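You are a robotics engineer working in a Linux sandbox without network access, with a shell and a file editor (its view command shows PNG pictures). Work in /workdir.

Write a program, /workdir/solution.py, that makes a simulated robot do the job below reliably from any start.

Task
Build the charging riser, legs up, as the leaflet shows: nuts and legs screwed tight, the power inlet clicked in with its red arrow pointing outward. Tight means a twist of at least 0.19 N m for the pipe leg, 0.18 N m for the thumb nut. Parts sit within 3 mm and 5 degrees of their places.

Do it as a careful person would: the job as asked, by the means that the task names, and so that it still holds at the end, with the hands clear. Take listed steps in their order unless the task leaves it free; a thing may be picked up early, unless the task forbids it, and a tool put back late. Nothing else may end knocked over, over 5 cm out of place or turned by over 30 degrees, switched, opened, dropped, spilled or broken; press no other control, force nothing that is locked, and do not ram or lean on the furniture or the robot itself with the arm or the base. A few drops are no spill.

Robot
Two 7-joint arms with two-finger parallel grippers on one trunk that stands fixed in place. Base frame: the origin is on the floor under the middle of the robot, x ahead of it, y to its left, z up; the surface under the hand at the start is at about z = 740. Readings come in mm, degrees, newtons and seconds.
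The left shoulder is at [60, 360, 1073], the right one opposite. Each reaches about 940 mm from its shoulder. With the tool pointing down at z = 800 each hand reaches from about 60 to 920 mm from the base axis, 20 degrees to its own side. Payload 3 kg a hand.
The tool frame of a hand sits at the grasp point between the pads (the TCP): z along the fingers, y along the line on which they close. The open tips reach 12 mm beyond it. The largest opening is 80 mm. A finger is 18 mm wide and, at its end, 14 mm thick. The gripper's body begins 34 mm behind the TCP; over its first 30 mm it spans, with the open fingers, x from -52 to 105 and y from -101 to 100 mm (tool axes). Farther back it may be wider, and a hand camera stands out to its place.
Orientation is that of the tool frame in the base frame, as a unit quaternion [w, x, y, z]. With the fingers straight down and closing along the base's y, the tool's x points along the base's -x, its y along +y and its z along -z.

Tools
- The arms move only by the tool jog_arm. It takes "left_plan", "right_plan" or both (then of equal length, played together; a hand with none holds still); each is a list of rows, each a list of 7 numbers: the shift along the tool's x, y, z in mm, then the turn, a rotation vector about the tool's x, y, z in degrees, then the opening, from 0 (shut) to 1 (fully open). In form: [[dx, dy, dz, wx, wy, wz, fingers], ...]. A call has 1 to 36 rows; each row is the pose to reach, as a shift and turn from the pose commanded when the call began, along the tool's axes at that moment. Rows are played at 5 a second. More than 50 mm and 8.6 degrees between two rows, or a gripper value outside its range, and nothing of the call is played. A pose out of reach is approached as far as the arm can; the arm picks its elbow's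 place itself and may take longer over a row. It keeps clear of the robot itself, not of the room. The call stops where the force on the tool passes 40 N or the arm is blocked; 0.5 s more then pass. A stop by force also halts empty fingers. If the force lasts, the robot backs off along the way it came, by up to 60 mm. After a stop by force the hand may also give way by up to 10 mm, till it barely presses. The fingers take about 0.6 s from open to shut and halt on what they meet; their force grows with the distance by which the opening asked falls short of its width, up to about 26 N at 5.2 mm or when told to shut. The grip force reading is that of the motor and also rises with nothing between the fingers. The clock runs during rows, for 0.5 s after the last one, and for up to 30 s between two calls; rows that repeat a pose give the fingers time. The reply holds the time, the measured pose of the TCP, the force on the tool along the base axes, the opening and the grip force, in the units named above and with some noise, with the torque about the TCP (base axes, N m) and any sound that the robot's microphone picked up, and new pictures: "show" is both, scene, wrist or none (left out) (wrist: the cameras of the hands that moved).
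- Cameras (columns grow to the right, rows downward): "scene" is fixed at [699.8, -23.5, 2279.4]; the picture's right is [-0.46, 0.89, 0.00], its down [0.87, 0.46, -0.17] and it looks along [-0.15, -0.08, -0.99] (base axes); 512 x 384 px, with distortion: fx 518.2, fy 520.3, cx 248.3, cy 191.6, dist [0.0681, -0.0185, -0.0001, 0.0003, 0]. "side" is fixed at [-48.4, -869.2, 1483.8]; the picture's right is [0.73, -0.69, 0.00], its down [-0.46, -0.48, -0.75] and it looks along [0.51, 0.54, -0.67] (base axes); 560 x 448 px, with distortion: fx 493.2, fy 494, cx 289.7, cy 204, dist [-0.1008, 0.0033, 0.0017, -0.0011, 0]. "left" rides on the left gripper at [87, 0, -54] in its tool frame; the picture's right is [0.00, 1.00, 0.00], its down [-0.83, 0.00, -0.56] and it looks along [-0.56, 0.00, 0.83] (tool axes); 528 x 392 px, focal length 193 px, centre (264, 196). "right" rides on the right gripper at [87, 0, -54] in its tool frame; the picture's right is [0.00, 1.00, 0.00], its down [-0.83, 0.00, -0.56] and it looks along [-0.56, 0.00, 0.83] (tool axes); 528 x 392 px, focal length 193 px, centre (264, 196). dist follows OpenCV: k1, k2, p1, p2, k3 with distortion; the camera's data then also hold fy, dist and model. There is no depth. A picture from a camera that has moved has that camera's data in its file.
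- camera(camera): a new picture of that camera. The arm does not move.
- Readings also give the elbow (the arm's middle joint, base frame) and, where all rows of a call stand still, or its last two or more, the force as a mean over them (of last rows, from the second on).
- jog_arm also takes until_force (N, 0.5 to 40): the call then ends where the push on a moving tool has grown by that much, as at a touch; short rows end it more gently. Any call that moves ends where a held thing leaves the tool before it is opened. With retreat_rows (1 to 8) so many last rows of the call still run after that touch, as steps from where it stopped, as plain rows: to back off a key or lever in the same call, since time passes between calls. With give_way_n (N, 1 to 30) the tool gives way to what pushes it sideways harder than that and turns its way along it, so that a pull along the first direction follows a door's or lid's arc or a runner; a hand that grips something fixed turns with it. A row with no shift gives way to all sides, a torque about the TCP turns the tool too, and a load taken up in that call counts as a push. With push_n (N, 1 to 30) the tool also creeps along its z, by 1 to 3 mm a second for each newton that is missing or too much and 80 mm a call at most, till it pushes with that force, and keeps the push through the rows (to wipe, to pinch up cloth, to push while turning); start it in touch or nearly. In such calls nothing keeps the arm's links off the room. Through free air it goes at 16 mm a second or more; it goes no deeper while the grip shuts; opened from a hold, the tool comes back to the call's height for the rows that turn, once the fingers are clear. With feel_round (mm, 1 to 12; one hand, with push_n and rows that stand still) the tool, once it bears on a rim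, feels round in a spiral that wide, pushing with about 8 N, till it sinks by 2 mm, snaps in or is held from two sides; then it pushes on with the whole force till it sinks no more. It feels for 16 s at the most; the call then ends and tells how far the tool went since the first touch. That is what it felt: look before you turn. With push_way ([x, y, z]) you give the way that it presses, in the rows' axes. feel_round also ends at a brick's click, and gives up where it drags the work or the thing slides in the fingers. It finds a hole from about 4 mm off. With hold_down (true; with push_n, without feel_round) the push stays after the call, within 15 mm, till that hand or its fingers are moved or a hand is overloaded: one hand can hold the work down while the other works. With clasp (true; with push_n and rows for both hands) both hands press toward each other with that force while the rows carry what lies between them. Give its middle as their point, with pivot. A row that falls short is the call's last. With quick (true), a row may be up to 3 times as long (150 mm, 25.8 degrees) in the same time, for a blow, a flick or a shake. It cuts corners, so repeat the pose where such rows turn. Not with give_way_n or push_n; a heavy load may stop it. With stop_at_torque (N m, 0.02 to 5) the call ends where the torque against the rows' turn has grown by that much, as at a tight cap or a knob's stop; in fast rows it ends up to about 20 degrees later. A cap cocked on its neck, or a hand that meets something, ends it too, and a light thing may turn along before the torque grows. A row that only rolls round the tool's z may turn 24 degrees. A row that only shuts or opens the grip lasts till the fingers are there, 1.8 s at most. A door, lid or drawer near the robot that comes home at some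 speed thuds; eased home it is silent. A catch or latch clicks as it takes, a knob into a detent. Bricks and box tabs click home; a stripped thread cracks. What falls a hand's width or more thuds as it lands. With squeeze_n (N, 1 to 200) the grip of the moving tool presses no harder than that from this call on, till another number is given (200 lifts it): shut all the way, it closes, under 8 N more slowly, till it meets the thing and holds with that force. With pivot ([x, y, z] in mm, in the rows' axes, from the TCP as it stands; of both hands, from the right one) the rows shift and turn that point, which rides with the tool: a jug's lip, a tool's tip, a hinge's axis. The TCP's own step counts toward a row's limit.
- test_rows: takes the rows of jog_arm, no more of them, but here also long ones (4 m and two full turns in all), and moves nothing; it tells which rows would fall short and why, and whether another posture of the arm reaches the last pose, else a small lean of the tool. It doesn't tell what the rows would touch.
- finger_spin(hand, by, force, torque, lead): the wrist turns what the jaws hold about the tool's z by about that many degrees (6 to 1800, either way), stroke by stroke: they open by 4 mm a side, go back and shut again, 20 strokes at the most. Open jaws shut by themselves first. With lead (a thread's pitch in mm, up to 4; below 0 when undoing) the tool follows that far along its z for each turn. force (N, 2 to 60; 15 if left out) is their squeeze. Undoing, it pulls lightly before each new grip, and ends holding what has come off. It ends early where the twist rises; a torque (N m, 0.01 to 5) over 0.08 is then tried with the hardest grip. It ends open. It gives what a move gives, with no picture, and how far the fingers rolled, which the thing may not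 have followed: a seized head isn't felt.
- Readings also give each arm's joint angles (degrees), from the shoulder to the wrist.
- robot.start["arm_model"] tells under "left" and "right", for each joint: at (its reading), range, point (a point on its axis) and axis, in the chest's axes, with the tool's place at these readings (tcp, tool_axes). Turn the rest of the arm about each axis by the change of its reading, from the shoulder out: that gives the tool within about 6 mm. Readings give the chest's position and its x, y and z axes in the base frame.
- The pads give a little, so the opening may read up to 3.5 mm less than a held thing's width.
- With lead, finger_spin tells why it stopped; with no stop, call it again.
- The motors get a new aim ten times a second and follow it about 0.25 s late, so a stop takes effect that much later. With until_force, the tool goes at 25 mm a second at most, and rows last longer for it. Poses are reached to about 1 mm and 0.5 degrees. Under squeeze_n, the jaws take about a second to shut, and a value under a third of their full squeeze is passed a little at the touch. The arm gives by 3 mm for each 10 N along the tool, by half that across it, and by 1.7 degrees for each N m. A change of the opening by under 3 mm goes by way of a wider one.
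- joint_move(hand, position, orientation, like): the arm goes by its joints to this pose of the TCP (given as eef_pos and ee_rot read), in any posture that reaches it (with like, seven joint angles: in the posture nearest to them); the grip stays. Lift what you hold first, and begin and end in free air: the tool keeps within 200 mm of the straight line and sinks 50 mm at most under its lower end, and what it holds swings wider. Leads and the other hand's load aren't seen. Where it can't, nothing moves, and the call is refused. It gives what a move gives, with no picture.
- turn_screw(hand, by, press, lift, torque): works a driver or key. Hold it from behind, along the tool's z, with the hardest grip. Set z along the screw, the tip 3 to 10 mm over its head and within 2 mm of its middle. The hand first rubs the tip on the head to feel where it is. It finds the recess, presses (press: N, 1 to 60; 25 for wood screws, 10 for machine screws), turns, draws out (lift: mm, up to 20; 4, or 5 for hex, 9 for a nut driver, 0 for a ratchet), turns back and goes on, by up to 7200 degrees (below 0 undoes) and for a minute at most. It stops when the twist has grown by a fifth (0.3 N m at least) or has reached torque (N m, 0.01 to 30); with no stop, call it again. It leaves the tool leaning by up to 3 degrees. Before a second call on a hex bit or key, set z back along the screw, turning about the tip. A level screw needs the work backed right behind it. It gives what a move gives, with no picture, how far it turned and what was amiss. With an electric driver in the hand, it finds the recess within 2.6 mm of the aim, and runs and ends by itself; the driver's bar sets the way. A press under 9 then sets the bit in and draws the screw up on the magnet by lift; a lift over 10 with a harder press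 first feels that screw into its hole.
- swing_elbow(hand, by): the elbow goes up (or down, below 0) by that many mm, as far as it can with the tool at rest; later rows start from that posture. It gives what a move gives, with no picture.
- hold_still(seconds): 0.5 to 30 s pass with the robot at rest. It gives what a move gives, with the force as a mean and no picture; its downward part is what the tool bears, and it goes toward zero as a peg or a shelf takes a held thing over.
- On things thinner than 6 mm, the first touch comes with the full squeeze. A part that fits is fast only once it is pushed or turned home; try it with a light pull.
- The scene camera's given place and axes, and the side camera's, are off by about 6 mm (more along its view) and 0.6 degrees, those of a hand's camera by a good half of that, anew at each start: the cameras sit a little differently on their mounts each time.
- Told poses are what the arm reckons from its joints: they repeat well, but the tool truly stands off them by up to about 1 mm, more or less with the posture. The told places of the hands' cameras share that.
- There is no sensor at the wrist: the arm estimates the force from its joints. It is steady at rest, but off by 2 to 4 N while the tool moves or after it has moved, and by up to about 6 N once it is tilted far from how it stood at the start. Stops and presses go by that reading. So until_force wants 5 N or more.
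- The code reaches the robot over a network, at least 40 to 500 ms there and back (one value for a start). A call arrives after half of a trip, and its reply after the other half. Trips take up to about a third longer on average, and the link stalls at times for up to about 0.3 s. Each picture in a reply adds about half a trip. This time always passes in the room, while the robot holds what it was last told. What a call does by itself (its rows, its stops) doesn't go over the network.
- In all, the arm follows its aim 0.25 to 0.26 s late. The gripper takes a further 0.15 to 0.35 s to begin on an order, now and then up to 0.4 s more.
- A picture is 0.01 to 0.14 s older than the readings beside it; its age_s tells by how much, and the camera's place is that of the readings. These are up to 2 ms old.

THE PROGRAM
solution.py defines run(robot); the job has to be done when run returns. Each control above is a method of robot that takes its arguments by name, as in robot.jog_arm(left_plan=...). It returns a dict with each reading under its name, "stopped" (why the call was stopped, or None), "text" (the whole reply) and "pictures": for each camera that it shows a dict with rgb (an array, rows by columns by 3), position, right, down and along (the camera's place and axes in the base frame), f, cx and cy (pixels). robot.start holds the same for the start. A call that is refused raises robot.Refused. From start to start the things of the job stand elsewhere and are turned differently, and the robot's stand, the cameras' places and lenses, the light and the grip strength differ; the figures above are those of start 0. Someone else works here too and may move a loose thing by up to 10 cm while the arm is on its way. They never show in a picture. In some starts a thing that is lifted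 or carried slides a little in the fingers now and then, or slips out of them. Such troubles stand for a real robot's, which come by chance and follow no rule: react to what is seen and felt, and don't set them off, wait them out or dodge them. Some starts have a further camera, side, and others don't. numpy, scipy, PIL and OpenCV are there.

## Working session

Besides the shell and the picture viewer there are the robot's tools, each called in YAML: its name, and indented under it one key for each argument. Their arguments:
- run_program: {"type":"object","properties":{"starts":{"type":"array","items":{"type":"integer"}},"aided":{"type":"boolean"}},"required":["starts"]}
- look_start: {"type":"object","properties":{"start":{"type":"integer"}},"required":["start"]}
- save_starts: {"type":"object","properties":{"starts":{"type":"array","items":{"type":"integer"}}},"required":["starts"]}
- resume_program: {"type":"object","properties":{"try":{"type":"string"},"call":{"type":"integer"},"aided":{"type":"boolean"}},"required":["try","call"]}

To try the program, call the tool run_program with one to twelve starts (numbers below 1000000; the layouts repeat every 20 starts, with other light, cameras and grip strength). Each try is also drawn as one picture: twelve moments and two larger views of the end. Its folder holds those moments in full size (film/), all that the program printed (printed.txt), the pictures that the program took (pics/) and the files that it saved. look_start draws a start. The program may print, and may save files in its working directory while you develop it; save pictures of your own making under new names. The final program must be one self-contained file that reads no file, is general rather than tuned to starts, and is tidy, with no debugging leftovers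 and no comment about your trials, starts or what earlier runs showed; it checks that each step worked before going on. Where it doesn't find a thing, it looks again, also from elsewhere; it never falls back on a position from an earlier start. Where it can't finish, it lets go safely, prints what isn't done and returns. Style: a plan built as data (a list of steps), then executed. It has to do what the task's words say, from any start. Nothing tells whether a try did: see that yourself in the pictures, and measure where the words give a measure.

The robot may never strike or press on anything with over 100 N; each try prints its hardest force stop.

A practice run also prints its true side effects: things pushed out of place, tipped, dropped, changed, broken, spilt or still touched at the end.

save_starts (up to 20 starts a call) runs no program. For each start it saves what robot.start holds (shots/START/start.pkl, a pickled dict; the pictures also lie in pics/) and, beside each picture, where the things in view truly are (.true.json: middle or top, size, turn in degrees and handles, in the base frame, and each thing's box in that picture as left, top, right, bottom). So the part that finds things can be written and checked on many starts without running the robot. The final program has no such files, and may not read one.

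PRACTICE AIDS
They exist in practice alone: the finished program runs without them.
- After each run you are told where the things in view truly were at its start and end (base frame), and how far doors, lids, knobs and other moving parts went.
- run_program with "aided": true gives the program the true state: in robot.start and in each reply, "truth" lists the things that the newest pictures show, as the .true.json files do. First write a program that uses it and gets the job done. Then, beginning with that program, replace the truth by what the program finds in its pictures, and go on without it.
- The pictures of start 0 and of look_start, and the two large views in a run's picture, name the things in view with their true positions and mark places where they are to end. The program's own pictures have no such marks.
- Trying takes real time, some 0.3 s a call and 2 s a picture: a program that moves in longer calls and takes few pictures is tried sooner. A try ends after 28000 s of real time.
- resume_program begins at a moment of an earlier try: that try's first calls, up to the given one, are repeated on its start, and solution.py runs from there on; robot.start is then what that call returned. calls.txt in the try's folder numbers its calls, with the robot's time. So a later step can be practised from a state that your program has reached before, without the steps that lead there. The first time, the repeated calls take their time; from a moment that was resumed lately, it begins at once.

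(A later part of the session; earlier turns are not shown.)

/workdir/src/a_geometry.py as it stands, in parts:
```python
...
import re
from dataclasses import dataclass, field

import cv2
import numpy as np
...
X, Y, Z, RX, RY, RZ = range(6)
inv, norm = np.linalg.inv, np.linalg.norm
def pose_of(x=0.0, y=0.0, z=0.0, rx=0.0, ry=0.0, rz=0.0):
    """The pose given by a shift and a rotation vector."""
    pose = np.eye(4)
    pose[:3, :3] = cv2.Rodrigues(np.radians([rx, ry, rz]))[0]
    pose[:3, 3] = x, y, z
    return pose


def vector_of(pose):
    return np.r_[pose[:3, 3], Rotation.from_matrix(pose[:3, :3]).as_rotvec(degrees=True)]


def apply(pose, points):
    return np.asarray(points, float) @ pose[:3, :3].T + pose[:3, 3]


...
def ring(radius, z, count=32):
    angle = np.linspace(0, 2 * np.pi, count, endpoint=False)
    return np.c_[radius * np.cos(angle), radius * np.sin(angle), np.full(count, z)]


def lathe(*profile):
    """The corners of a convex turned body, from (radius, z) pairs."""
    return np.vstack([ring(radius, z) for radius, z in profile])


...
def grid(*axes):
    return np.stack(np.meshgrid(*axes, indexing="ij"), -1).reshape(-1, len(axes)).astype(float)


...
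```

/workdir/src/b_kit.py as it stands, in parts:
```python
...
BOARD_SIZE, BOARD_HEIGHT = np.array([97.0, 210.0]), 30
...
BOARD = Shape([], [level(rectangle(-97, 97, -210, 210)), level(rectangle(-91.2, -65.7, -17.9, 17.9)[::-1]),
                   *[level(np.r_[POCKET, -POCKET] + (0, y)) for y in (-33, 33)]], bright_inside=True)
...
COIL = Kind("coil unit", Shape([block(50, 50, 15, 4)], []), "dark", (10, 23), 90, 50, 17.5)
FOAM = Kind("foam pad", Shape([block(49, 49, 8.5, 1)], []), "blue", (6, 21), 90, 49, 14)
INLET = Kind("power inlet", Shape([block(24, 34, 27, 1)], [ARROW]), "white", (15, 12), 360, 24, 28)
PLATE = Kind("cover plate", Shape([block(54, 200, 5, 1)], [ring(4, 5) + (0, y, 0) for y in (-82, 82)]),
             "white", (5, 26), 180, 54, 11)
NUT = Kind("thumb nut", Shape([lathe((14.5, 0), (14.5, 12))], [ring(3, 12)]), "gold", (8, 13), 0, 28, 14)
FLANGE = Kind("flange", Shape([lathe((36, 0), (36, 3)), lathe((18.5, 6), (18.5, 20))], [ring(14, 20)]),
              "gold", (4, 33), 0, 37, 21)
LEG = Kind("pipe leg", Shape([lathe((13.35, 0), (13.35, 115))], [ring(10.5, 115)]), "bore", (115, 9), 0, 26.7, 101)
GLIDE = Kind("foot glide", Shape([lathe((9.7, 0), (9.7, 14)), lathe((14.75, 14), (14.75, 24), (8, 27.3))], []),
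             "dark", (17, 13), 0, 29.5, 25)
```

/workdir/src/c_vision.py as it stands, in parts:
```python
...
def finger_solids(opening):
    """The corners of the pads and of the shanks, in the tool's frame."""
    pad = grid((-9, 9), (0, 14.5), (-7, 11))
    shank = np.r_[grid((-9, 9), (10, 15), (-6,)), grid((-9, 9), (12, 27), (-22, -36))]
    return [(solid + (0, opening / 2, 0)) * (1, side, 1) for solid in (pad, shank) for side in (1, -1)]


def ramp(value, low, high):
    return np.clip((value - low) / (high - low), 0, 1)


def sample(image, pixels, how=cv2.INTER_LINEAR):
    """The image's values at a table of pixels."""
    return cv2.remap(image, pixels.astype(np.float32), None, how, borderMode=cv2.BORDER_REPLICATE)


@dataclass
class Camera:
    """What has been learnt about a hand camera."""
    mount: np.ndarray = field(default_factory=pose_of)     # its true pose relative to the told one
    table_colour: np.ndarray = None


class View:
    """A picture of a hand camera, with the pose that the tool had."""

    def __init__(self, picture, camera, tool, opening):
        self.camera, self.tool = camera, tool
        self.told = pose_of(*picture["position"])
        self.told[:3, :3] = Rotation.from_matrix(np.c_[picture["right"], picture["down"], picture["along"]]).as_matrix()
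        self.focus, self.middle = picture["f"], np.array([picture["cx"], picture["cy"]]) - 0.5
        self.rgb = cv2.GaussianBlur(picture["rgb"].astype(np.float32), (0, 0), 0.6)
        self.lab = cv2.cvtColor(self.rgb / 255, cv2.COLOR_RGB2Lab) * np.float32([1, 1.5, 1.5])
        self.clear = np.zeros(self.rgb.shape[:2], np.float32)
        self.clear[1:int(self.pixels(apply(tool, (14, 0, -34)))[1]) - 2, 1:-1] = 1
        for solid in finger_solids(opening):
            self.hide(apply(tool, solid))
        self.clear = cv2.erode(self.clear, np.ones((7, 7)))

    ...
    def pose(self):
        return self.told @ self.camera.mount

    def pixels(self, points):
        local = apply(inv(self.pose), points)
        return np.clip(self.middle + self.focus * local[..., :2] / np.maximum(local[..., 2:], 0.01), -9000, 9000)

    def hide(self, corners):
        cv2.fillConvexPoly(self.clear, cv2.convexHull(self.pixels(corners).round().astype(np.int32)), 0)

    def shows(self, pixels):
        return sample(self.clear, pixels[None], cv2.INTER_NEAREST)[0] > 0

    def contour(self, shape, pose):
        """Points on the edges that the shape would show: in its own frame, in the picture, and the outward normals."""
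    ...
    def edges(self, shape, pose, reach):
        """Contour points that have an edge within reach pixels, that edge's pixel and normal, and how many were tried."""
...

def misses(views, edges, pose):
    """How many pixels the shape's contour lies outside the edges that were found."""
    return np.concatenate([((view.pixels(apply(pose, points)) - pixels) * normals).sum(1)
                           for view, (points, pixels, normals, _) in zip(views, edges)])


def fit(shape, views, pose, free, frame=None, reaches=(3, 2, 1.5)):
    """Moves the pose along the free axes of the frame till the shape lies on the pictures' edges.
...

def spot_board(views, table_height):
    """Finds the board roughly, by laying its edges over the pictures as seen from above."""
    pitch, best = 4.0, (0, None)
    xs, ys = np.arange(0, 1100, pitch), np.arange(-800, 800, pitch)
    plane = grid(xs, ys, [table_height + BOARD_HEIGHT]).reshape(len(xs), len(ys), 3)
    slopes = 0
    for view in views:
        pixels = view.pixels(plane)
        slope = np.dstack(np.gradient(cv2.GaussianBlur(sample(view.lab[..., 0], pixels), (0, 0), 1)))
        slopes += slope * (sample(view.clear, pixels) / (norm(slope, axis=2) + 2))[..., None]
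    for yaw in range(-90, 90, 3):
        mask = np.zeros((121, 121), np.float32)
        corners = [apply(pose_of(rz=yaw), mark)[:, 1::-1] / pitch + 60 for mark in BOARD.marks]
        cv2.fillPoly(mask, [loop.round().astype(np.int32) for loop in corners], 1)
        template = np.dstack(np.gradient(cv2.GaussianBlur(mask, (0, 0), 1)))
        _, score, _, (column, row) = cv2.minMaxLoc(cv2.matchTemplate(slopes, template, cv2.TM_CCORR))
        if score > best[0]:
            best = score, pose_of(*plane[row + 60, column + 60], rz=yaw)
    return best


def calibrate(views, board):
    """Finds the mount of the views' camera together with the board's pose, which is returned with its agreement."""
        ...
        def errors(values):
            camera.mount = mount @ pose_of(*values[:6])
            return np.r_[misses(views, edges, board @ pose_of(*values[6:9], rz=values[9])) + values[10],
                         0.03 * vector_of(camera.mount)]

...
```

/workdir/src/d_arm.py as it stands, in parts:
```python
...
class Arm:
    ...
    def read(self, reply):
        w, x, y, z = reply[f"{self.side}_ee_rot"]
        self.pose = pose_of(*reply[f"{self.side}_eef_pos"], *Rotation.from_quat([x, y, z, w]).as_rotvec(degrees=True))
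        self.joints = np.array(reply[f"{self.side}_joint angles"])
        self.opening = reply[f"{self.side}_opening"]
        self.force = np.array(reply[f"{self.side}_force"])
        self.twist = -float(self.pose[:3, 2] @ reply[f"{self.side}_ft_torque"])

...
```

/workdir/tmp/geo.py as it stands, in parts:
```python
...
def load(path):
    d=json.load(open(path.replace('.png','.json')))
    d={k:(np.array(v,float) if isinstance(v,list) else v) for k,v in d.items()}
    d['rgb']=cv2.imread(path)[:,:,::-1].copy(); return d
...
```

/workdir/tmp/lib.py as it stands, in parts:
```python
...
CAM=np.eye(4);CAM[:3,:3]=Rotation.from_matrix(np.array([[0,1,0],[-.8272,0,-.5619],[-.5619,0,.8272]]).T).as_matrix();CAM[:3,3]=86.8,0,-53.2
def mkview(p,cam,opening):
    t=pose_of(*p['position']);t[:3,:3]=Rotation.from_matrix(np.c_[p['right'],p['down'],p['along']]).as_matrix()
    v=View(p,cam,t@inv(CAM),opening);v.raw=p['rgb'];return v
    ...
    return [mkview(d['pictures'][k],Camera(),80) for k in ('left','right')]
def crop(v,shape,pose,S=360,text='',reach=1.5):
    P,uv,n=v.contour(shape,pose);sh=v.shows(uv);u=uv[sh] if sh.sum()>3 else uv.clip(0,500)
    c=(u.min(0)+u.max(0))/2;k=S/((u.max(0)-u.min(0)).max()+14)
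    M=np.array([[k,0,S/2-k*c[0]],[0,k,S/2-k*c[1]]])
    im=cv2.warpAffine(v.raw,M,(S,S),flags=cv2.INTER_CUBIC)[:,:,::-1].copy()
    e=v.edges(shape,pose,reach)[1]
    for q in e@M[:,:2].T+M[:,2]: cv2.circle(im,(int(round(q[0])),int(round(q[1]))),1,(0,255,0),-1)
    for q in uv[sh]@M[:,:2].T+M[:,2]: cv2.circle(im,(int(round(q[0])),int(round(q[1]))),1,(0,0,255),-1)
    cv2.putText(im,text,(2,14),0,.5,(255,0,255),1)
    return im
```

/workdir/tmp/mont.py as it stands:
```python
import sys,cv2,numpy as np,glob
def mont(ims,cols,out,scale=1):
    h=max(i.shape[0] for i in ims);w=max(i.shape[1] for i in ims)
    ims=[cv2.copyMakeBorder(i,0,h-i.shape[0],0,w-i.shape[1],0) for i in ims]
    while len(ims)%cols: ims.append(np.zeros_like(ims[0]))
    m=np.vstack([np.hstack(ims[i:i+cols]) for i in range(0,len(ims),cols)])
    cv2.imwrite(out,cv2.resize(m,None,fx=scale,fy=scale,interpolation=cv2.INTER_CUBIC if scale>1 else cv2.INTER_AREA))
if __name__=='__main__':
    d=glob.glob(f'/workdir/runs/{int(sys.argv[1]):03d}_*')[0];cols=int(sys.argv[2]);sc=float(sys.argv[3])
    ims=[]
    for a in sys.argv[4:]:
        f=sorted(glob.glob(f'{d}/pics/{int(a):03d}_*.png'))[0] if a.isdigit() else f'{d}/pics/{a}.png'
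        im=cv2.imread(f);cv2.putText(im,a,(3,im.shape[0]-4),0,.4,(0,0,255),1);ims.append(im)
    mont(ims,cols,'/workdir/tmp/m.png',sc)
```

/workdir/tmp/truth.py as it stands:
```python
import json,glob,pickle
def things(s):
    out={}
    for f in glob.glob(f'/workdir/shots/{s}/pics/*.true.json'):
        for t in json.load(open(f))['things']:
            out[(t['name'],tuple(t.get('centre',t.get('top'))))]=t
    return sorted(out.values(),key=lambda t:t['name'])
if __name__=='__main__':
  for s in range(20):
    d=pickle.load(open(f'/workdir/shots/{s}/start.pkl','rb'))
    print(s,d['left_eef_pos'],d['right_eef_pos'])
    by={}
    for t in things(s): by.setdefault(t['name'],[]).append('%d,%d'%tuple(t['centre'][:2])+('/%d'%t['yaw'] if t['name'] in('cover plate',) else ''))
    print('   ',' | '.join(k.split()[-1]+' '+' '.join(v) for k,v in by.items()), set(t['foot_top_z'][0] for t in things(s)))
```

View /workdir/tmp/m.png

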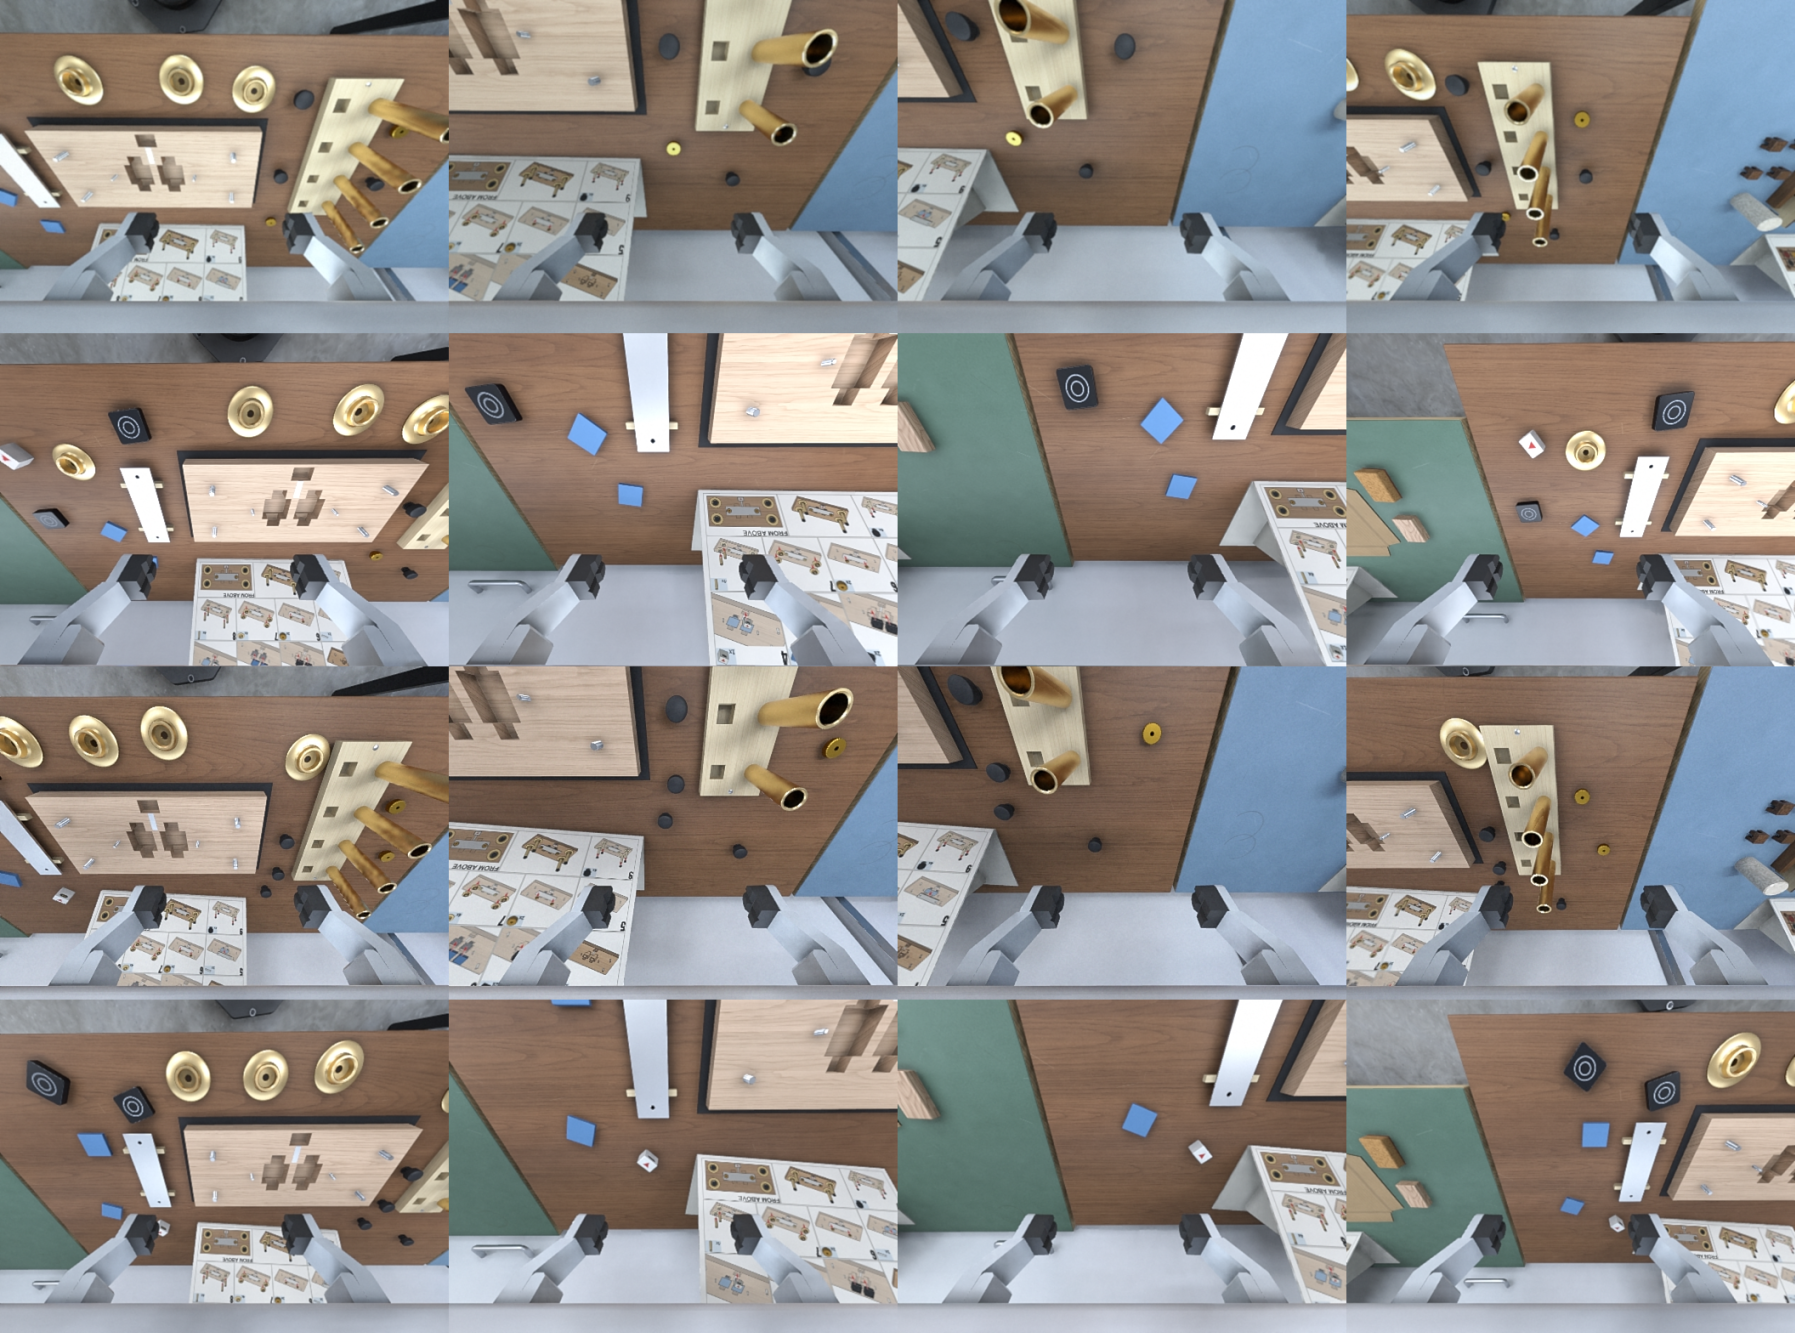

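```bash
cd /workdir/tmp && cat > t4.py <<'E'
from lib import *
S=(22,24,27,30,34,35,37,39)
for mode in ('told','read','mix','aim'):
  E=[];BB=[];D=[]
  for s in S:
    log=pickle.load(open(f'../runs/008_start{s}/log.pkl','rb'))
    _,B0=spot_board([mkview(l[2],Camera(),80) for l in log if l[1]=='start'],740)
    for side in ('left','right'):
        cam=Camera();L=[l for l in log if l[0]==side and l[1]=='cal'];V=[mkview(l[2],cam,80) for l in L]
        for v,l in zip(V,L):
            D.append(np.r_[(l[4]-l[5])[:3,3],(v.tool-l[5])[:3,3]])
            if mode=='read': v.told=l[4]@CAM
            if mode=='aim': v.told=l[5]@CAM
            if mode=='mix': v.told[:3,3]+=(l[4]-v.tool)[:3,3]
        B,a=calibrate(V,B0);BB.append(vector_of(B))
        E+=[norm((fit(BOARD,[v],B,[X,Y,Z,RZ])[0]-B)[:3,3]) for v in V]
        if mode=='told':
            l=[l for l in log if l[0]==side][0];print((l[4]-mkview(l[2],cam,80).tool)[:3,3],np.mean(D[-4:],0))
  BB=np.array(BB);print(mode,np.mean(E),np.max(E),np.sqrt(((BB[::2]-BB[1::2])**2).mean(0)),BB[:,2].mean(),BB[:,2].std())
E
python t4.py
```

```text
[-0.84  0.    0.34] [-0.14 -0.23  0.12  0.61 -0.2  -0.22]
[ 0.47 -0.39  0.24] [ 0.01  0.29 -0.25 -1.09  0.48 -0.08]
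[-0.79  0.14  0.42] [-0.46  0.04 -0.07  0.45 -0.49 -0.31]
[ 0.77 -0.23  0.06] [-0.04 -0.01  0.03 -0.93  0.51 -0.13]
[-0.52  0.39  0.27] [-0.06 -0.41 -0.43  0.24 -0.89 -0.46]
[-0.11 -0.4   0.08] [-0.19 -0.31 -0.45 -0.51  0.52 -0.3 ]
[-0.96  0.5   0.34] [-0.51  0.09 -0.35  0.09 -0.56 -0.65]
[ 0.3  -0.94 -0.06] [-0.12 -0.24 -0.15 -0.79  0.73 -0.18]
[-0.04 -0.49  0.04] [-0.24 -0.36 -0.12 -0.21  0.16 -0.14]
[-0.43  0.4  -0.05] [-0.17 -0.04 -0.25 -0.19 -0.69  0.1 ]
[-0.53 -0.62  0.19] [-0.29 -0.21 -0.07  0.18  0.33 -0.37]
[ 0.55  0.62 -0.15] [-0.14 -0.16 -0.18 -0.64 -0.91 -0.08]
[-0.35  0.8   0.58] [ 0.09 -0.16 -0.12  0.43 -0.92 -0.46]
[-0.35 -1.2   0.99] [-0.04 -0.06  0.08 -0.31  1.25 -0.6 ]
[-0.59  0.41 -0.18] [-0.21  0.04 -0.15  0.13 -0.49 -0.3 ]
[ 0.2  -0.96 -0.2 ] [-0.07 -0.44 -0.1  -0.44  0.46 -0.04]
told 0.20103377781276252 0.575083189804239 [1.34 1.36 0.87 0.   0.   0.17] 770.1762412662931 0.4761852991788409
read 0.19582973539617687 0.513217048760088 [0.34 0.25 1.11 0.   0.   0.27] 770.5972593420306 0.5885708894376879
mix 0.18632711782223363 0.4723943161711542 [0.34 0.36 0.97 0.   0.   0.23] 770.5759806444456 0.5382475723201657
aim 0.3863157448007586 2.0364524094297183 [0.49 0.37 1.51 0.   0.   0.64] 771.0007982342786 1.0816649690420088
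```

```bash
cd /workdir && python - <<'E'
s=open('src/c_vision.py').read()
a=s.index('@dataclass\nclass Camera');b=s.index('        self.focus, self.middle')
s=s[:a]+'''class Camera:
    """What is known of a hand camera: its pose in the tool's frame, and the colour in which it shows the table."""

    def __init__(self, picture, tool):
        self.mount = inv(tool) @ pose_from(picture["position"], [picture[axis] for axis in ("right", "down", "along")])
        self.table_colour = None


class View:
    """A picture of a hand camera, with the pose that the tool had."""

    def __init__(self, picture, camera, tool, opening):
        self.camera, self.tool = camera, tool
'''+s[b:]
s=s.replace('return self.told @ self.camera.mount','return self.tool @ self.camera.mount')
s=s.replace('0.03 * vector_of(camera.mount)]','0.01 * values]')
open('src/c_vision.py','w').write(s)
s=open('src/a_geometry.py').read()
s=s.replace('''def vector_of(''','''def pose_from(position, axes):
    return pose_of(*position, *Rotation.from_matrix(np.transpose(axes)).as_rotvec(degrees=True))


def vector_of(''')
open('src/a_geometry.py','w').write(s)
s=open('tmp/lib.py').read()
a=s.index('def mkview');b=s.index('def crop')
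s=s[:a]+'''def newcam():
    c=Camera.__new__(Camera);c.mount=CAM.copy();c.table_colour=None;return c
def mkview(p,cam,opening,tool=None):
    if tool is None: tool=pose_from(p['position'],[p['right'],p['down'],p['along']])@inv(CAM)
    v=View(p,cam,tool,opening);v.raw=p['rgb'];return v
def startviews(s):
    d=pickle.load(open(f'/workdir/shots/{s}/start.pkl','rb'))
    return [mkview(d['pictures'][k],newcam(),80) for k in ('left','right')]
'''+s[b:]
open('tmp/lib.py','w').write(s)
E
cd tmp && cat > t3.py <<'E'
from lib import *
def load8(s):
    log=pickle.load(open(f'../runs/008_start{s}/log.pkl','rb'))
    _,B0=spot_board([mkview(l[2],newcam(),80) for l in log if l[1]=='start'],740);out={}
    for side in ('left','right'):
        cam=newcam();L=[l for l in log if l[0]==side];V=[mkview(l[2],cam,80,l[4]) for l in L]
        cal=[v for v,l in zip(V,L) if l[1]=='cal']
        B,a=calibrate(cal,B0)
        V=[mkview(l[2],cam,80,l[4]) for l in L]
        pts=grid(np.arange(-170,171,10),np.arange(-290,291,10),[-30]);pts=apply(B,pts[(abs(pts[:,:2])>BOARD_SIZE+25).any(1)])
        cam.table_colour=np.median(np.vstack([sample(v.rgb,v.pixels(pts)[None])[0][v.shows(v.pixels(pts))] for v in cal]),0)
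        out[side]=(B,[v for v,l in zip(V,L) if l[1]=='survey'],cal,V[0])
    return out
S=(22,24,27,30,34,35,37,39)
if __name__=='__main__':
    from truth import things
    K={'charging coil unit':COIL,'foam pad':FOAM,'cover plate':PLATE,'leg flange':FLANGE,'pipe leg':LEG,'foot glide':GLIDE};D={}
    for s in S:
        o=load8(s);print(s,[o[k][1][0].camera.table_colour for k in o])
        for side in o:
          B=o[side][0]
          for v in o[side][1]+o[side][2]:
            items=[(t['name'],np.vstack([ring(K[t['name']].core[1]*f,K[t['name']].core[0]) for f in (.4,.7,.9)])+(*t['centre'][:2],t['foot_top_z'][0])) for t in things(s-20)]
            items+=[('board',apply(B,grid(range(-80,80,20),(-190,-120,120,190),[0]))),('rack',apply(B,grid(range(-160,130,10),(320,358),[-10]))),('table',apply(B,np.r_[grid([-218],range(-600,600,20),[-30]),grid(range(-200,400,20),(-600,600),[-30]),grid([160],range(-200,150,20),[-30])]))]
            for n,P in items:
                px=v.pixels(P);c=sample(v.rgb,px[None])[0][v.shows(px)];l=np.log((c+8)/(v.camera.table_colour+8))
                D.setdefault(n,[]).append(np.c_[l[:,0]-l[:,1],l[:,1]-l[:,2],l[:,1]])
    for n in D: print('%20s'%n,*np.percentile(np.vstack(D[n]),[5,25,50,75,95],axis=0).T)
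E
python t3.py
```

```text
22 [array([137.43, 111.29,  91.63], dtype=float32), array([153.35, 120.51,  99.82], dtype=float32)]
24 [array([150.04, 120.45,  93.  ], dtype=float32), array([145.17, 110.93,  83.66], dtype=float32)]
27 [array([108.96,  88.08,  70.49], dtype=float32), array([119.95,  97.17,  78.18], dtype=float32)]
30 [array([96.27, 77.95, 62.16], dtype=float32), array([99.58, 80.04, 63.88], dtype=float32)]
34 [array([117.79,  95.24,  81.79], dtype=float32), array([115.27,  92.06,  77.29], dtype=float32)]
35 [array([125.98, 104.79,  89.44], dtype=float32), array([130.55, 113.24,  96.  ], dtype=float32)]
37 [array([123.74,  97.47,  81.32], dtype=float32), array([125.36,  95.85,  78.31], dtype=float32)]
39 [array([103.35,  88.67,  75.24], dtype=float32), array([112.6 ,  88.99,  69.48], dtype=float32)]
  charging coil unit [-0.31 -0.29 -0.28 -0.26 -0.22] [-0.33 -0.29 -0.28 -0.26 -0.22] [-0.83 -0.48 -0.16  0.07  0.33]
         cover plate [-0.29 -0.27 -0.26 -0.24 -0.2 ] [-0.3  -0.27 -0.24 -0.21 -0.16] [0.42 0.6  0.7  0.77 0.92]
            foam pad [-0.59 -0.58 -0.57 -0.54 -0.45] [-0.53 -0.51 -0.49 -0.47 -0.43] [0.1  0.24 0.31 0.39 0.59]
          foot glide [-0.28 -0.26 -0.24 -0.19 -0.02] [-0.29 -0.26 -0.24 -0.21  0.1 ] [-1.15 -0.93 -0.65 -0.42  0.01]
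          leg flange [-0.2  -0.13 -0.1  -0.05  0.05] [-0.12  0.05  0.1   0.18  0.42] [-0.09  0.27  0.47  0.68  0.92]
            pipe leg [-0.22 -0.15 -0.01  0.2   0.35] [-0.2  -0.07  0.16  0.4   0.97] [-2.26 -1.74 -1.1   0.26  0.67]
               board [-0.16 -0.13 -0.11 -0.1  -0.09] [-0.12 -0.09 -0.08 -0.07 -0.05] [0.38 0.51 0.58 0.65 0.72]
                rack [-0.19 -0.17 -0.17 -0.16 -0.12] [-0.09 -0.06 -0.05 -0.03  0.03] [0.27 0.56 0.63 0.7  0.79]
               table [-0.12 -0.03  0.01  0.03  0.06] [-0.12 -0.04  0.    0.03  0.08] [-0.31 -0.13 -0.01  0.1   0.29]
```

```bash
cd /workdir && python - <<'E'
s=open('src/c_vision.py').read()
s=s.replace('''    def hide(self, corners):
        cv2.fillConvexPoly(self.clear, cv2.convexHull(self.pixels(corners).round().astype(np.int32)), 0)
''','''    def on_level(self, pixel, z):
        ray = self.pose[:3, :3] @ np.r_[pixel - self.middle, self.focus]
        return self.pose[:3, 3] + ray * (z - self.pose[2, 3]) / ray[2]

    def blank(self, mask, solids, pose):
        for solid in solids:
            cv2.fillConvexPoly(mask, cv2.convexHull(self.pixels(apply(pose, solid)).round().astype(np.int32)), 0)

    @cached_property
    def shades(self):
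        """For each shade, how much each pixel has of it, from 0 to 1."""
        red, green, blue = np.log((self.rgb + 8) / (self.camera.table_colour + 8)).transpose(2, 0, 1)
        cool, yellow = (blue - red) / 2, 2 * green - red - blue
        warm, grey = ramp(cool, 0.21, 0.14), ramp(cool, 0.11, 0.19) * ramp(cool, 0.46, 0.39)
        return {"warm": warm, "gold": warm * ramp(yellow, 0.05, 0.12), "blue": ramp(cool, 0.34, 0.42),
                "dark": np.maximum(grey * ramp(green, 0.75, 0.4), ramp(green, -0.7, -1.1)),
                "white": grey * ramp(green, -0.05, 0.2), "bore": ramp(green, -0.1, -0.6),
                "table": warm * ramp(yellow, 0.12, 0.06) * ramp(abs(green), 0.7, 0.5)}

    @cached_property
    def grain(self):
        """The edge at each pixel as a complex number: its strength, up to 1, and twice its normal's angle."""
        down, right = np.gradient(self.lab, axis=(0, 1))
        return ((right + 1j * down) ** 2).sum(2) / ((right ** 2 + down ** 2).sum(2) + 6) * self.clear
''')
s=s.replace('''        for solid in finger_solids(opening):
            self.hide(apply(tool, solid))
''','''        self.blank(self.clear, finger_solids(opening), tool)
''')
s=s.replace('''def misses(''','''    def match(self, shape, pose, span):
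        """Shifts the pose on its level, by about span mm at most, to where its contour meets most edges."""
        points, pixels, normals = self.contour(shape, pose)
        middle = apply(pose, points.mean(0))
        reach = int(span * self.focus / norm(middle - self.pose[:3, 3])) + 1
        shifts = grid(*[range(-reach, reach + 1)] * 2)
        columns, rows = np.clip((pixels + shifts[:, None]).round().astype(int), 0, np.array(self.clear.T.shape) - 1).T
        scores = ((normals @ (1, -1j)) ** 2 @ self.grain[rows, columns]).real / len(points)
        shift = self.on_level(self.pixels(middle) + shifts[scores.argmax()], middle[2]) - middle
        return scores.max(), pose_of(*shift) @ pose

    def blobs(self, kind, floor):
        """The places on this floor where the picture has a patch of the kind's colour and size, the likeliest first."""
        (height, radius), pitch = kind.core, 3.0
        xs, ys = (np.arange(-330, 330, pitch) + middle for middle in self.tool[:2, 3])
        plane = grid(xs, ys, [floor + height]).reshape(len(xs), len(ys), 3)
        pixels = self.pixels(plane)
        clear, shade = sample(self.clear, pixels), sample(self.shades[kind.shade], pixels)
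        distance = norm(np.mgrid[-20:21, -20:21], axis=0) * pitch
        disc, rim = (area / area.sum() for area in (distance < radius, abs(distance - kind.radius - 9) < 4))
        score = (cv2.filter2D(shade * clear, -1, disc)
                 * cv2.filter2D(sample(self.shades["warm"], pixels) * (1 - shade) * clear, -1, rim))
        peaks = (score > 0.3) & (score == cv2.dilate(score, np.ones((11, 11))))
        return plane[peaks][np.argsort(-score[peaks])] - (0, 0, height)

    def colour_share(self, kind, pose):
        """How much of the part's core shows the kind's colour."""
        height, radius = kind.core
        pixels = self.pixels(apply(pose, lathe((0.4 * radius, height), (0.8 * radius, height))))
        shown = self.shows(pixels)
        return sample(self.shades[kind.shade], pixels[None])[0] @ shown / max(shown.sum(), 16)


def misses(''').replace('\n\n\n    def match','\n\n    def match')
s=s.replace('''def spot_board(''','''def recognise(kind, view, place, span=9):
    """The pose of a part that stands near the place, and how sure that is, from 0 to 1."""
    yaws = np.arange(0, kind.symmetry or 1, 250 / kind.radius)
    guesses = sorted((view.match(kind.shape, pose_of(*place, rz=yaw), span) for yaw in yaws), key=lambda g: -g[0])
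    if guesses[0][0] < 0.3:
        return guesses[0][1], 0.0
    pose, agreement = fit(kind.shape, [view], guesses[0][1], [X, Y] + [RZ] * bool(kind.symmetry))
    return pose, agreement, guesses[0][0], view.colour_share(kind, pose)


def spot_board(''')
open('src/c_vision.py','w').write(s)
s=open('src/a_geometry.py').read()
s=s.replace('from dataclasses import dataclass, field\n','from dataclasses import dataclass\nfrom functools import cached_property\n')
open('src/a_geometry.py','w').write(s)
E
cd tmp && cat > t5.py <<'E'
from t3 import *
from truth import things
K={'charging coil unit':COIL,'foam pad':FOAM,'leg flange':FLANGE,'pipe leg':LEG,'foot glide':GLIDE}
OUT=[]
for s in S:
    o=load8(s);T=[(K[t['name']],np.array(t['centre'][:2])) for t in things(s-20) if t['name'] in K]
    T.append((LEG,max((p for k,p in T if k is LEG),key=lambda p:p[0])+(77.3,-8)));found=[];t0=time.time()
    for side in o:
        B=o[side][0]
        for i,v in enumerate(o[side][1]+o[side][2]):
            for kind in (LEG,FLANGE,COIL,FOAM,INLET,NUT,GLIDE):
                for pl in v.blobs(kind,B[2,3]-30+20*(kind is LEG))[:8]:
                    r=recognise(kind,v,pl)
                    if r[1]>0:
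                        d=min([norm(p-r[0][:2,3]) for k,p in T if k is kind]+[999])
                        OUT.append((s,side,i,kind.name,r[0],*r[1:],d,norm((v.pose-r[0])[:3,3]),crop(v,kind.shape,r[0],110)))
    print(s,time.time()-t0)
pickle.dump(OUT,open('det.pkl','wb'))
E
python t5.py; cat > t6.py <<'E'
from lib import *
O=pickle.load(open('det.pkl','rb'));ims=[]
for k in (LEG,FLANGE,COIL,FOAM,GLIDE,INLET,NUT):
    A=[o for o in O if o[3]==k.name];q=lambda o:o[5]*o[6]*o[7]
    t=[o for o in A if o[8]<5];f=sorted([o for o in A if o[8]>=5],key=q,reverse=True)
    if t: print(k.name,len(t),*np.percentile([[*o[5:9],q(o)] for o in t],[5,25,50,95],axis=0).T)
    print('    false',len(f),np.array([q(o) for o in f[:12 if t else 90]]))
    for o in (f[:16] if t else f[10:90:5]):
        im=o[-1];cv2.putText(im,'%.2f %d'%(q(o),o[8]),(2,12),0,.45,(255,0,255),1);ims.append(im)
    while len(ims)%16: ims.append(ims[0]*0)
mont(ims,16,'m.png')
E
python t6.py
```

```text
22 7.799283504486084
24 7.145285606384277
27 7.08135986328125
30 7.41832971572876
34 7.370715141296387
35 7.658137798309326
37 7.37006688117981
39 7.306187629699707
pipe leg 65 [0.75 0.83 0.87 0.97] [0.58 0.78 0.82 0.89] [0.85 0.94 1.   1.  ] [0.33 0.7  1.32 2.86] [0.41 0.59 0.69 0.84]
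    false 19 [0.24 0.22 0.15 0.14 0.11 0.11 0.11 0.11 0.08 0.07 0.07 0.07]
flange 167 [0.46 0.6  0.69 0.89] [0.42 0.67 0.76 0.89] [0.85 0.91 0.95 1.  ] [0.21 0.78 1.35 3.6 ] [0.22 0.37 0.46 0.72]
    false 48 [0.51 0.48 0.46 0.22 0.18 0.17 0.16 0.16 0.15 0.15 0.15 0.14]
coil unit 57 [0.89 0.95 0.97 1.  ] [0.64 0.78 0.81 0.88] [0.98 1.   1.   1.  ] [0.25 0.61 0.84 2.8 ] [0.61 0.72 0.77 0.87]
    false 187 [0.27 0.26 0.26 0.25 0.23 0.23 0.23 0.22 0.22 0.22 0.22 0.21]
foam pad 123 [0.86 0.98 0.99 1.  ] [0.73 0.89 0.91 0.94] [1. 1. 1. 1.] [0.14 0.43 0.68 1.89] [0.57 0.87 0.89 0.94]
    false 1 [0.16]
foot glide 134 [0.7  0.98 1.   1.  ] [0.44 0.82 0.86 0.91] [0.97 1.   1.   1.  ] [0.45 0.92 1.3  3.34] [0.3  0.78 0.85 0.9 ]
    false 199 [0.78 0.78 0.68 0.65 0.64 0.63 0.59 0.59 0.59 0.58 0.58 0.58]
    false 198 [0.7  0.69 0.67 0.67 0.67 0.65 0.65 0.63 0.63 0.63 0.61 0.6  0.59 0.58 0.58 0.58 0.57 0.56 0.55 0.52 0.5  0.5  0.46 0.4  0.39 0.27 0.27 0.23 0.21 0.2  0.2  0.2  0.2  0.19 0.19 0.19 0.19 0.19 0.19
 0.18 0.17 0.17 0.17 0.16 0.16 0.16 0.15 0.15 0.15 0.15 0.15 0.15 0.14 0.14 0.14 0.14 0.14 0.14 0.14 0.14 0.14 0.13 0.13 0.13 0.13 0.13 0.13 0.13 0.13 0.13 0.13 0.12 0.12 0.12 0.12 0.12 0.12 0.12
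 0.12 0.12 0.12 0.11 0.11 0.11 0.11 0.11 0.11 0.11 0.11 0.11]
    false 346 [0.93 0.93 0.92 0.84 0.83 0.83 0.82 0.82 0.81 0.81 0.81 0.81 0.81 0.81 0.8  0.8  0.8  0.79 0.77 0.77 0.76 0.76 0.75 0.74 0.74 0.74 0.73 0.73 0.72 0.72 0.71 0.71 0.7  0.69 0.69 0.68 0.68 0.68 0.67
 0.66 0.66 0.66 0.65 0.65 0.62 0.61 0.61 0.58 0.58 0.56 0.51 0.48 0.47 0.44 0.42 0.41 0.41 0.38 0.38 0.37 0.35 0.35 0.35 0.34 0.32 0.32 0.32 0.31 0.31 0.31 0.3  0.3  0.3  0.3  0.3  0.29 0.29 0.29
 0.29 0.29 0.28 0.28 0.28 0.28 0.28 0.28 0.28 0.28 0.28 0.28]
```

View /workdir/tmp/m.png

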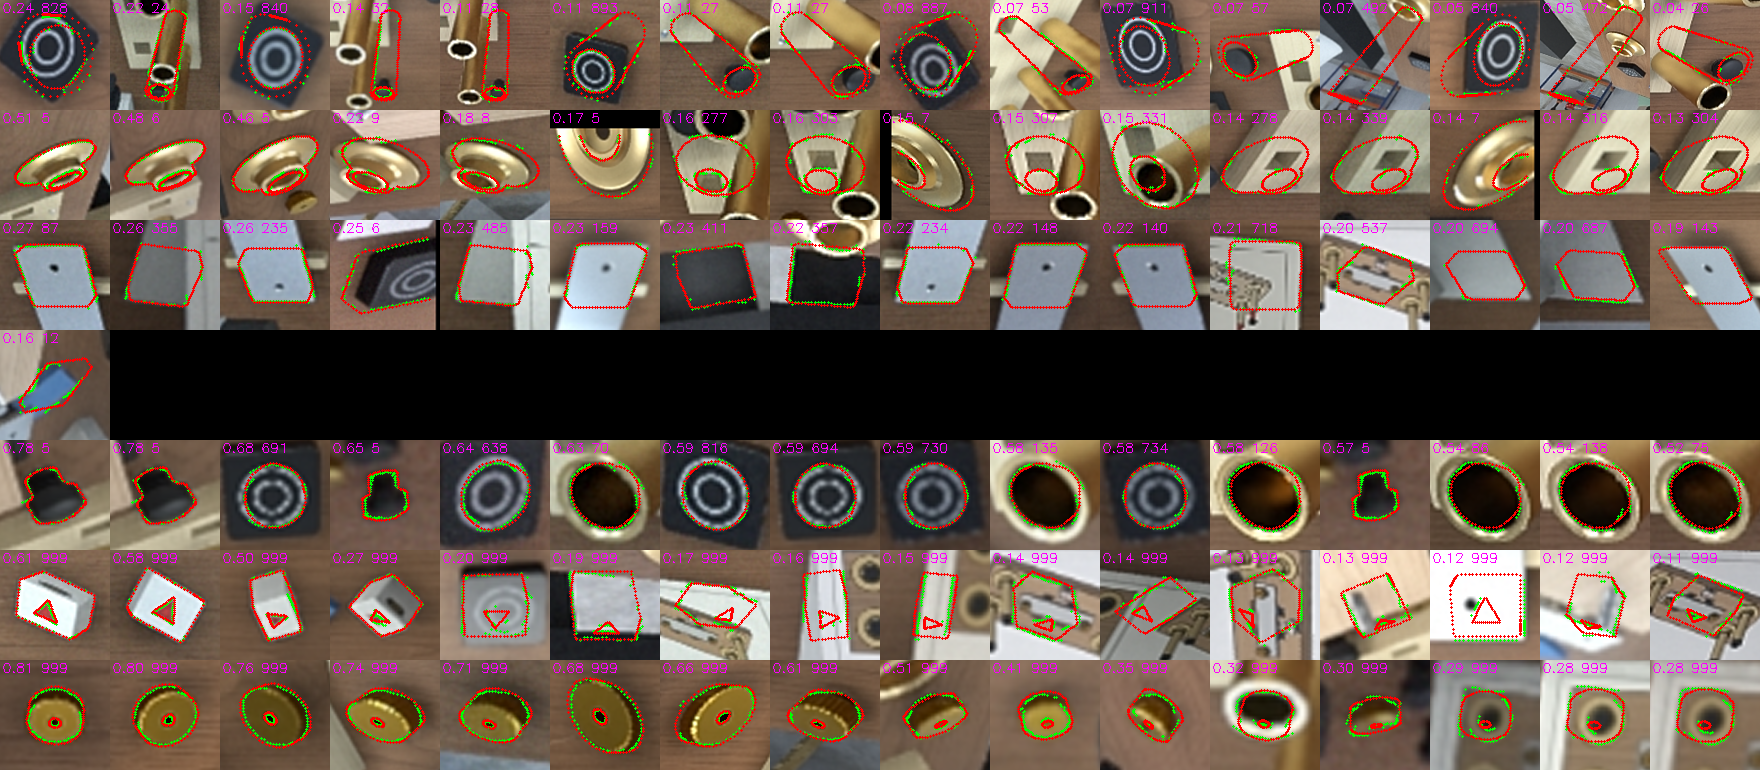

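```bash
cd /workdir/tmp && python - <<'E'
from truth import things
print({t['name']:t['size'] for t in things(0)})
E
cat > dims.py <<'E'
from t3 import *
import lib
from scipy.optimize import minimize
O=pickle.load(open('det.pkl','rb'));D={s:load8(s) for s in S}
groups={}
for o in O:
    if o[5]*o[6]*o[7]>(.5 if o[8]==999 else .25) and (o[8]<5 or o[8]==999) and o[9]<380:
        v=(D[o[0]][o[1]][1]+D[o[0]][o[1]][2])[o[2]];G=groups.setdefault(o[3],[])
        for g in G:
            if g[0]==o[:2] and norm((g[1]-o[4])[:3,3])<8: g[2].append(v);break
        else: G.append([o[:2],o[4],[v]])
cams={};B={};log=pickle.load(open('../runs/003_start0/log.pkl','rb'))
for side,idx in (('right',range(13)),('left',range(18,27))):
    cams[side]=newcam();B[side],a=calibrate([mkview(log[i][1]['pictures'][side],cams[side],80) for i in idx],pose_of(528,-132,770,rz=-6))
V={}
for r in (4,5,7):
    for i,(side,tag,p,o) in enumerate(pickle.load(open(f'../runs/00{r}_start0/log.pkl','rb'))):
        V[r,i]=mkview(p,cams[side],o);V[r,i].side=side
cases=[(COIL,4,0,0),(COIL,4,4,0),(FOAM,4,8,0),(FOAM,4,12,0),(INLET,4,16,0),(PLATE,4,20,12),(NUT,5,0,0),(FLANGE,7,0,0),(LEG,7,4,20),(GLIDE,7,9,0)]
close={}
for kind,r,i,dz in cases:
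    g=V[r,i+1];z=B[g.side][2,3]-30+dz
    for j in (0,1): close.setdefault(kind.name,[]).append([0,recognise(kind,V[r,i+j],[*g.tool[:2,3],z],5)[0],[V[r,i+j]]])
def prof(kind,zs,rmax,k=5):
    "mean radial edge evidence over views as an image in (r,z)"
    G=sorted(groups[kind.name],key=lambda g:-len(g[2]))[:14];rs=np.arange(0,rmax,.2);out=[]
    for GG in (G,close[kind.name]):
      acc=np.zeros((len(zs),len(rs)));n=0
      for g in GG:
        p=fit(kind.shape,g[2],g[1],[X,Y])[0]
        for v in g[2]:
            for a in np.arange(0,6.28,.2):
                P=grid(zs,rs);P=np.c_[P[:,1]*np.cos(a),P[:,1]*np.sin(a),P[:,0]].reshape(len(zs),len(rs),3)
                px=v.pixels(apply(p,P));t=v.pixels(apply(p,P+(-np.sin(a)*.1,np.cos(a)*.1,0)))-px;nn=t[...,::-1]*(1,-1)/norm(t,axis=2)[...,None]
                gr=norm(sample(v.lab,px+.5*nn,cv2.INTER_CUBIC)-sample(v.lab,px-.5*nn,cv2.INTER_CUBIC),axis=2);c=sample(v.clear,px);acc+=gr*c;n+=c
      acc/=n+1e-6;im=cv2.resize(cv2.applyColorMap((255*(acc/acc.max())**1.5).astype(np.uint8),cv2.COLORMAP_JET),None,fx=k,fy=k)
      pk=(acc==cv2.dilate(acc,np.ones((9,9))))&(acc>.45*acc.max());print(kind.name,[(round(rs[j],1).item(),round(zs[i],1).item(),round(acc[i,j],1).item()) for i,j in zip(*np.nonzero(pk))])
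      out.append(im[::-1])
    return out
if __name__=='__main__':
    mont(prof(FLANGE,np.arange(-3,24,.2),39,3)+prof(NUT,np.arange(-3,17,.2),18,3)+prof(LEG,np.arange(105,122,.2),18,3),3,'m.png')
E
python dims.py
```

```text
{'charging coil unit': [50.0, 50.0, 15.0], 'cover plate': [200.0, 54.0, 5.0], 'foam pad': [49.0, 49.0, 9.0], 'foot glide': [30.0, 30.0, 28.0], 'leg flange': [72.0, 72.0, 20.0], 'pipe leg': [27.0, 27.0, 115.0]}Traceback (most recent call last):
  File "/workdir/tmp/dims.py", line 23, in <module>
    for j in (0,1): close.setdefault(kind.name,[]).append([0,recognise(kind,V[r,i+j],[*g.tool[:2,3],z],5)[0],[V[r,i+j]]])
                                                             ~~~~~~~~~^^^^^^^^^^^^^^^^^^^^^^^^^^^^^^^^^^^
  File "<string>", line 324, in recognise
  File "<string>", line 287, in colour_share
    val = self.func(instance)
  File "<string>", line 196, in shades
TypeError: unsupported operand type(s) for +: 'NoneType' and 'int'
```

View /workdir/tmp/m.png

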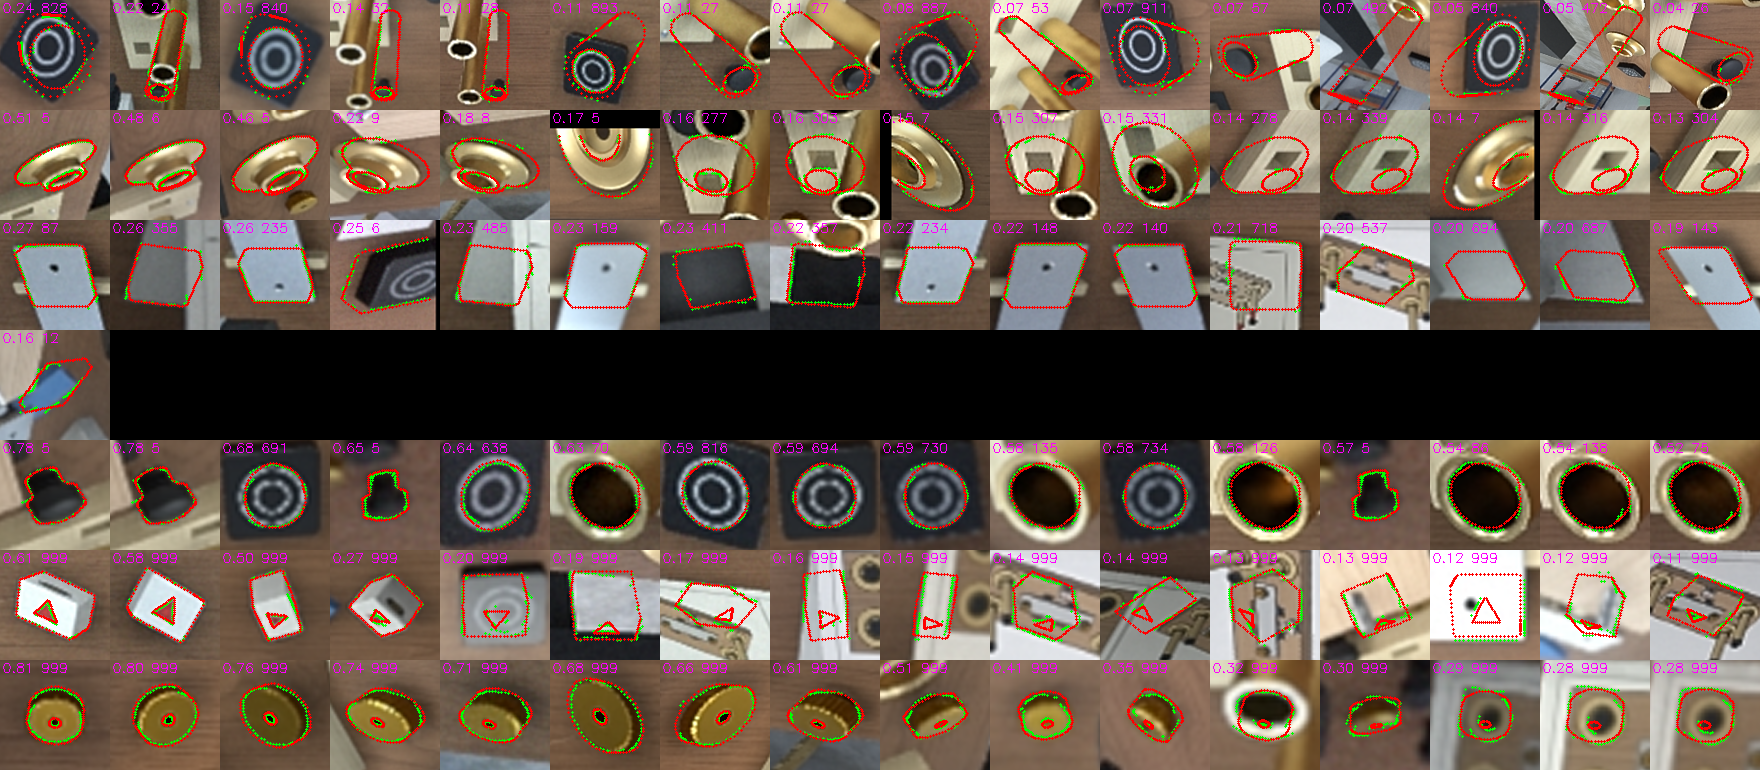

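```bash
cd /workdir/tmp && sed -i 's/c.table_colour=None;return c/c.table_colour=np.float32([140,108,85]);return c/' lib.py && python dims.py
```

```text
flange [(36.0, 3.0, 18.4), (14.2, 4.2, 8.4), (5.0, 4.6, 12.6), (21.8, 5.8, 8.9), (19.6, 8.8, 9.3), (0.2, 10.2, 10.8), (22.0, 11.4, 9.5), (14.0, 18.0, 17.1), (19.0, 18.2, 12.7), (16.2, 20.4, 13.7), (11.4, 23.6, 8.3)]
flange [(0.0, -2.4, 15.6), (36.0, 2.6, 17.6), (5.0, 4.0, 22.9), (0.0, 7.6, 15.7), (1.6, 8.4, 14.1), (17.2, 16.2, 14.1), (15.4, 19.2, 26.0), (18.4, 19.2, 19.6), (16.4, 20.6, 21.8), (11.4, 23.2, 12.6)]
thumb nut [(14.0, 11.8, 16.4), (2.0, 12.6, 24.4)]
thumb nut [(0.0, 10.0, 20.9), (3.0, 12.0, 39.5), (0.0, 13.6, 18.1)]
pipe leg [(10.0, 113.8, 25.2), (13.2, 114.6, 14.5)]
pipe leg [(12.6, 112.8, 15.6), (10.0, 114.0, 27.6), (13.2, 114.8, 25.1), (0.0, 120.0, 14.2)]
```

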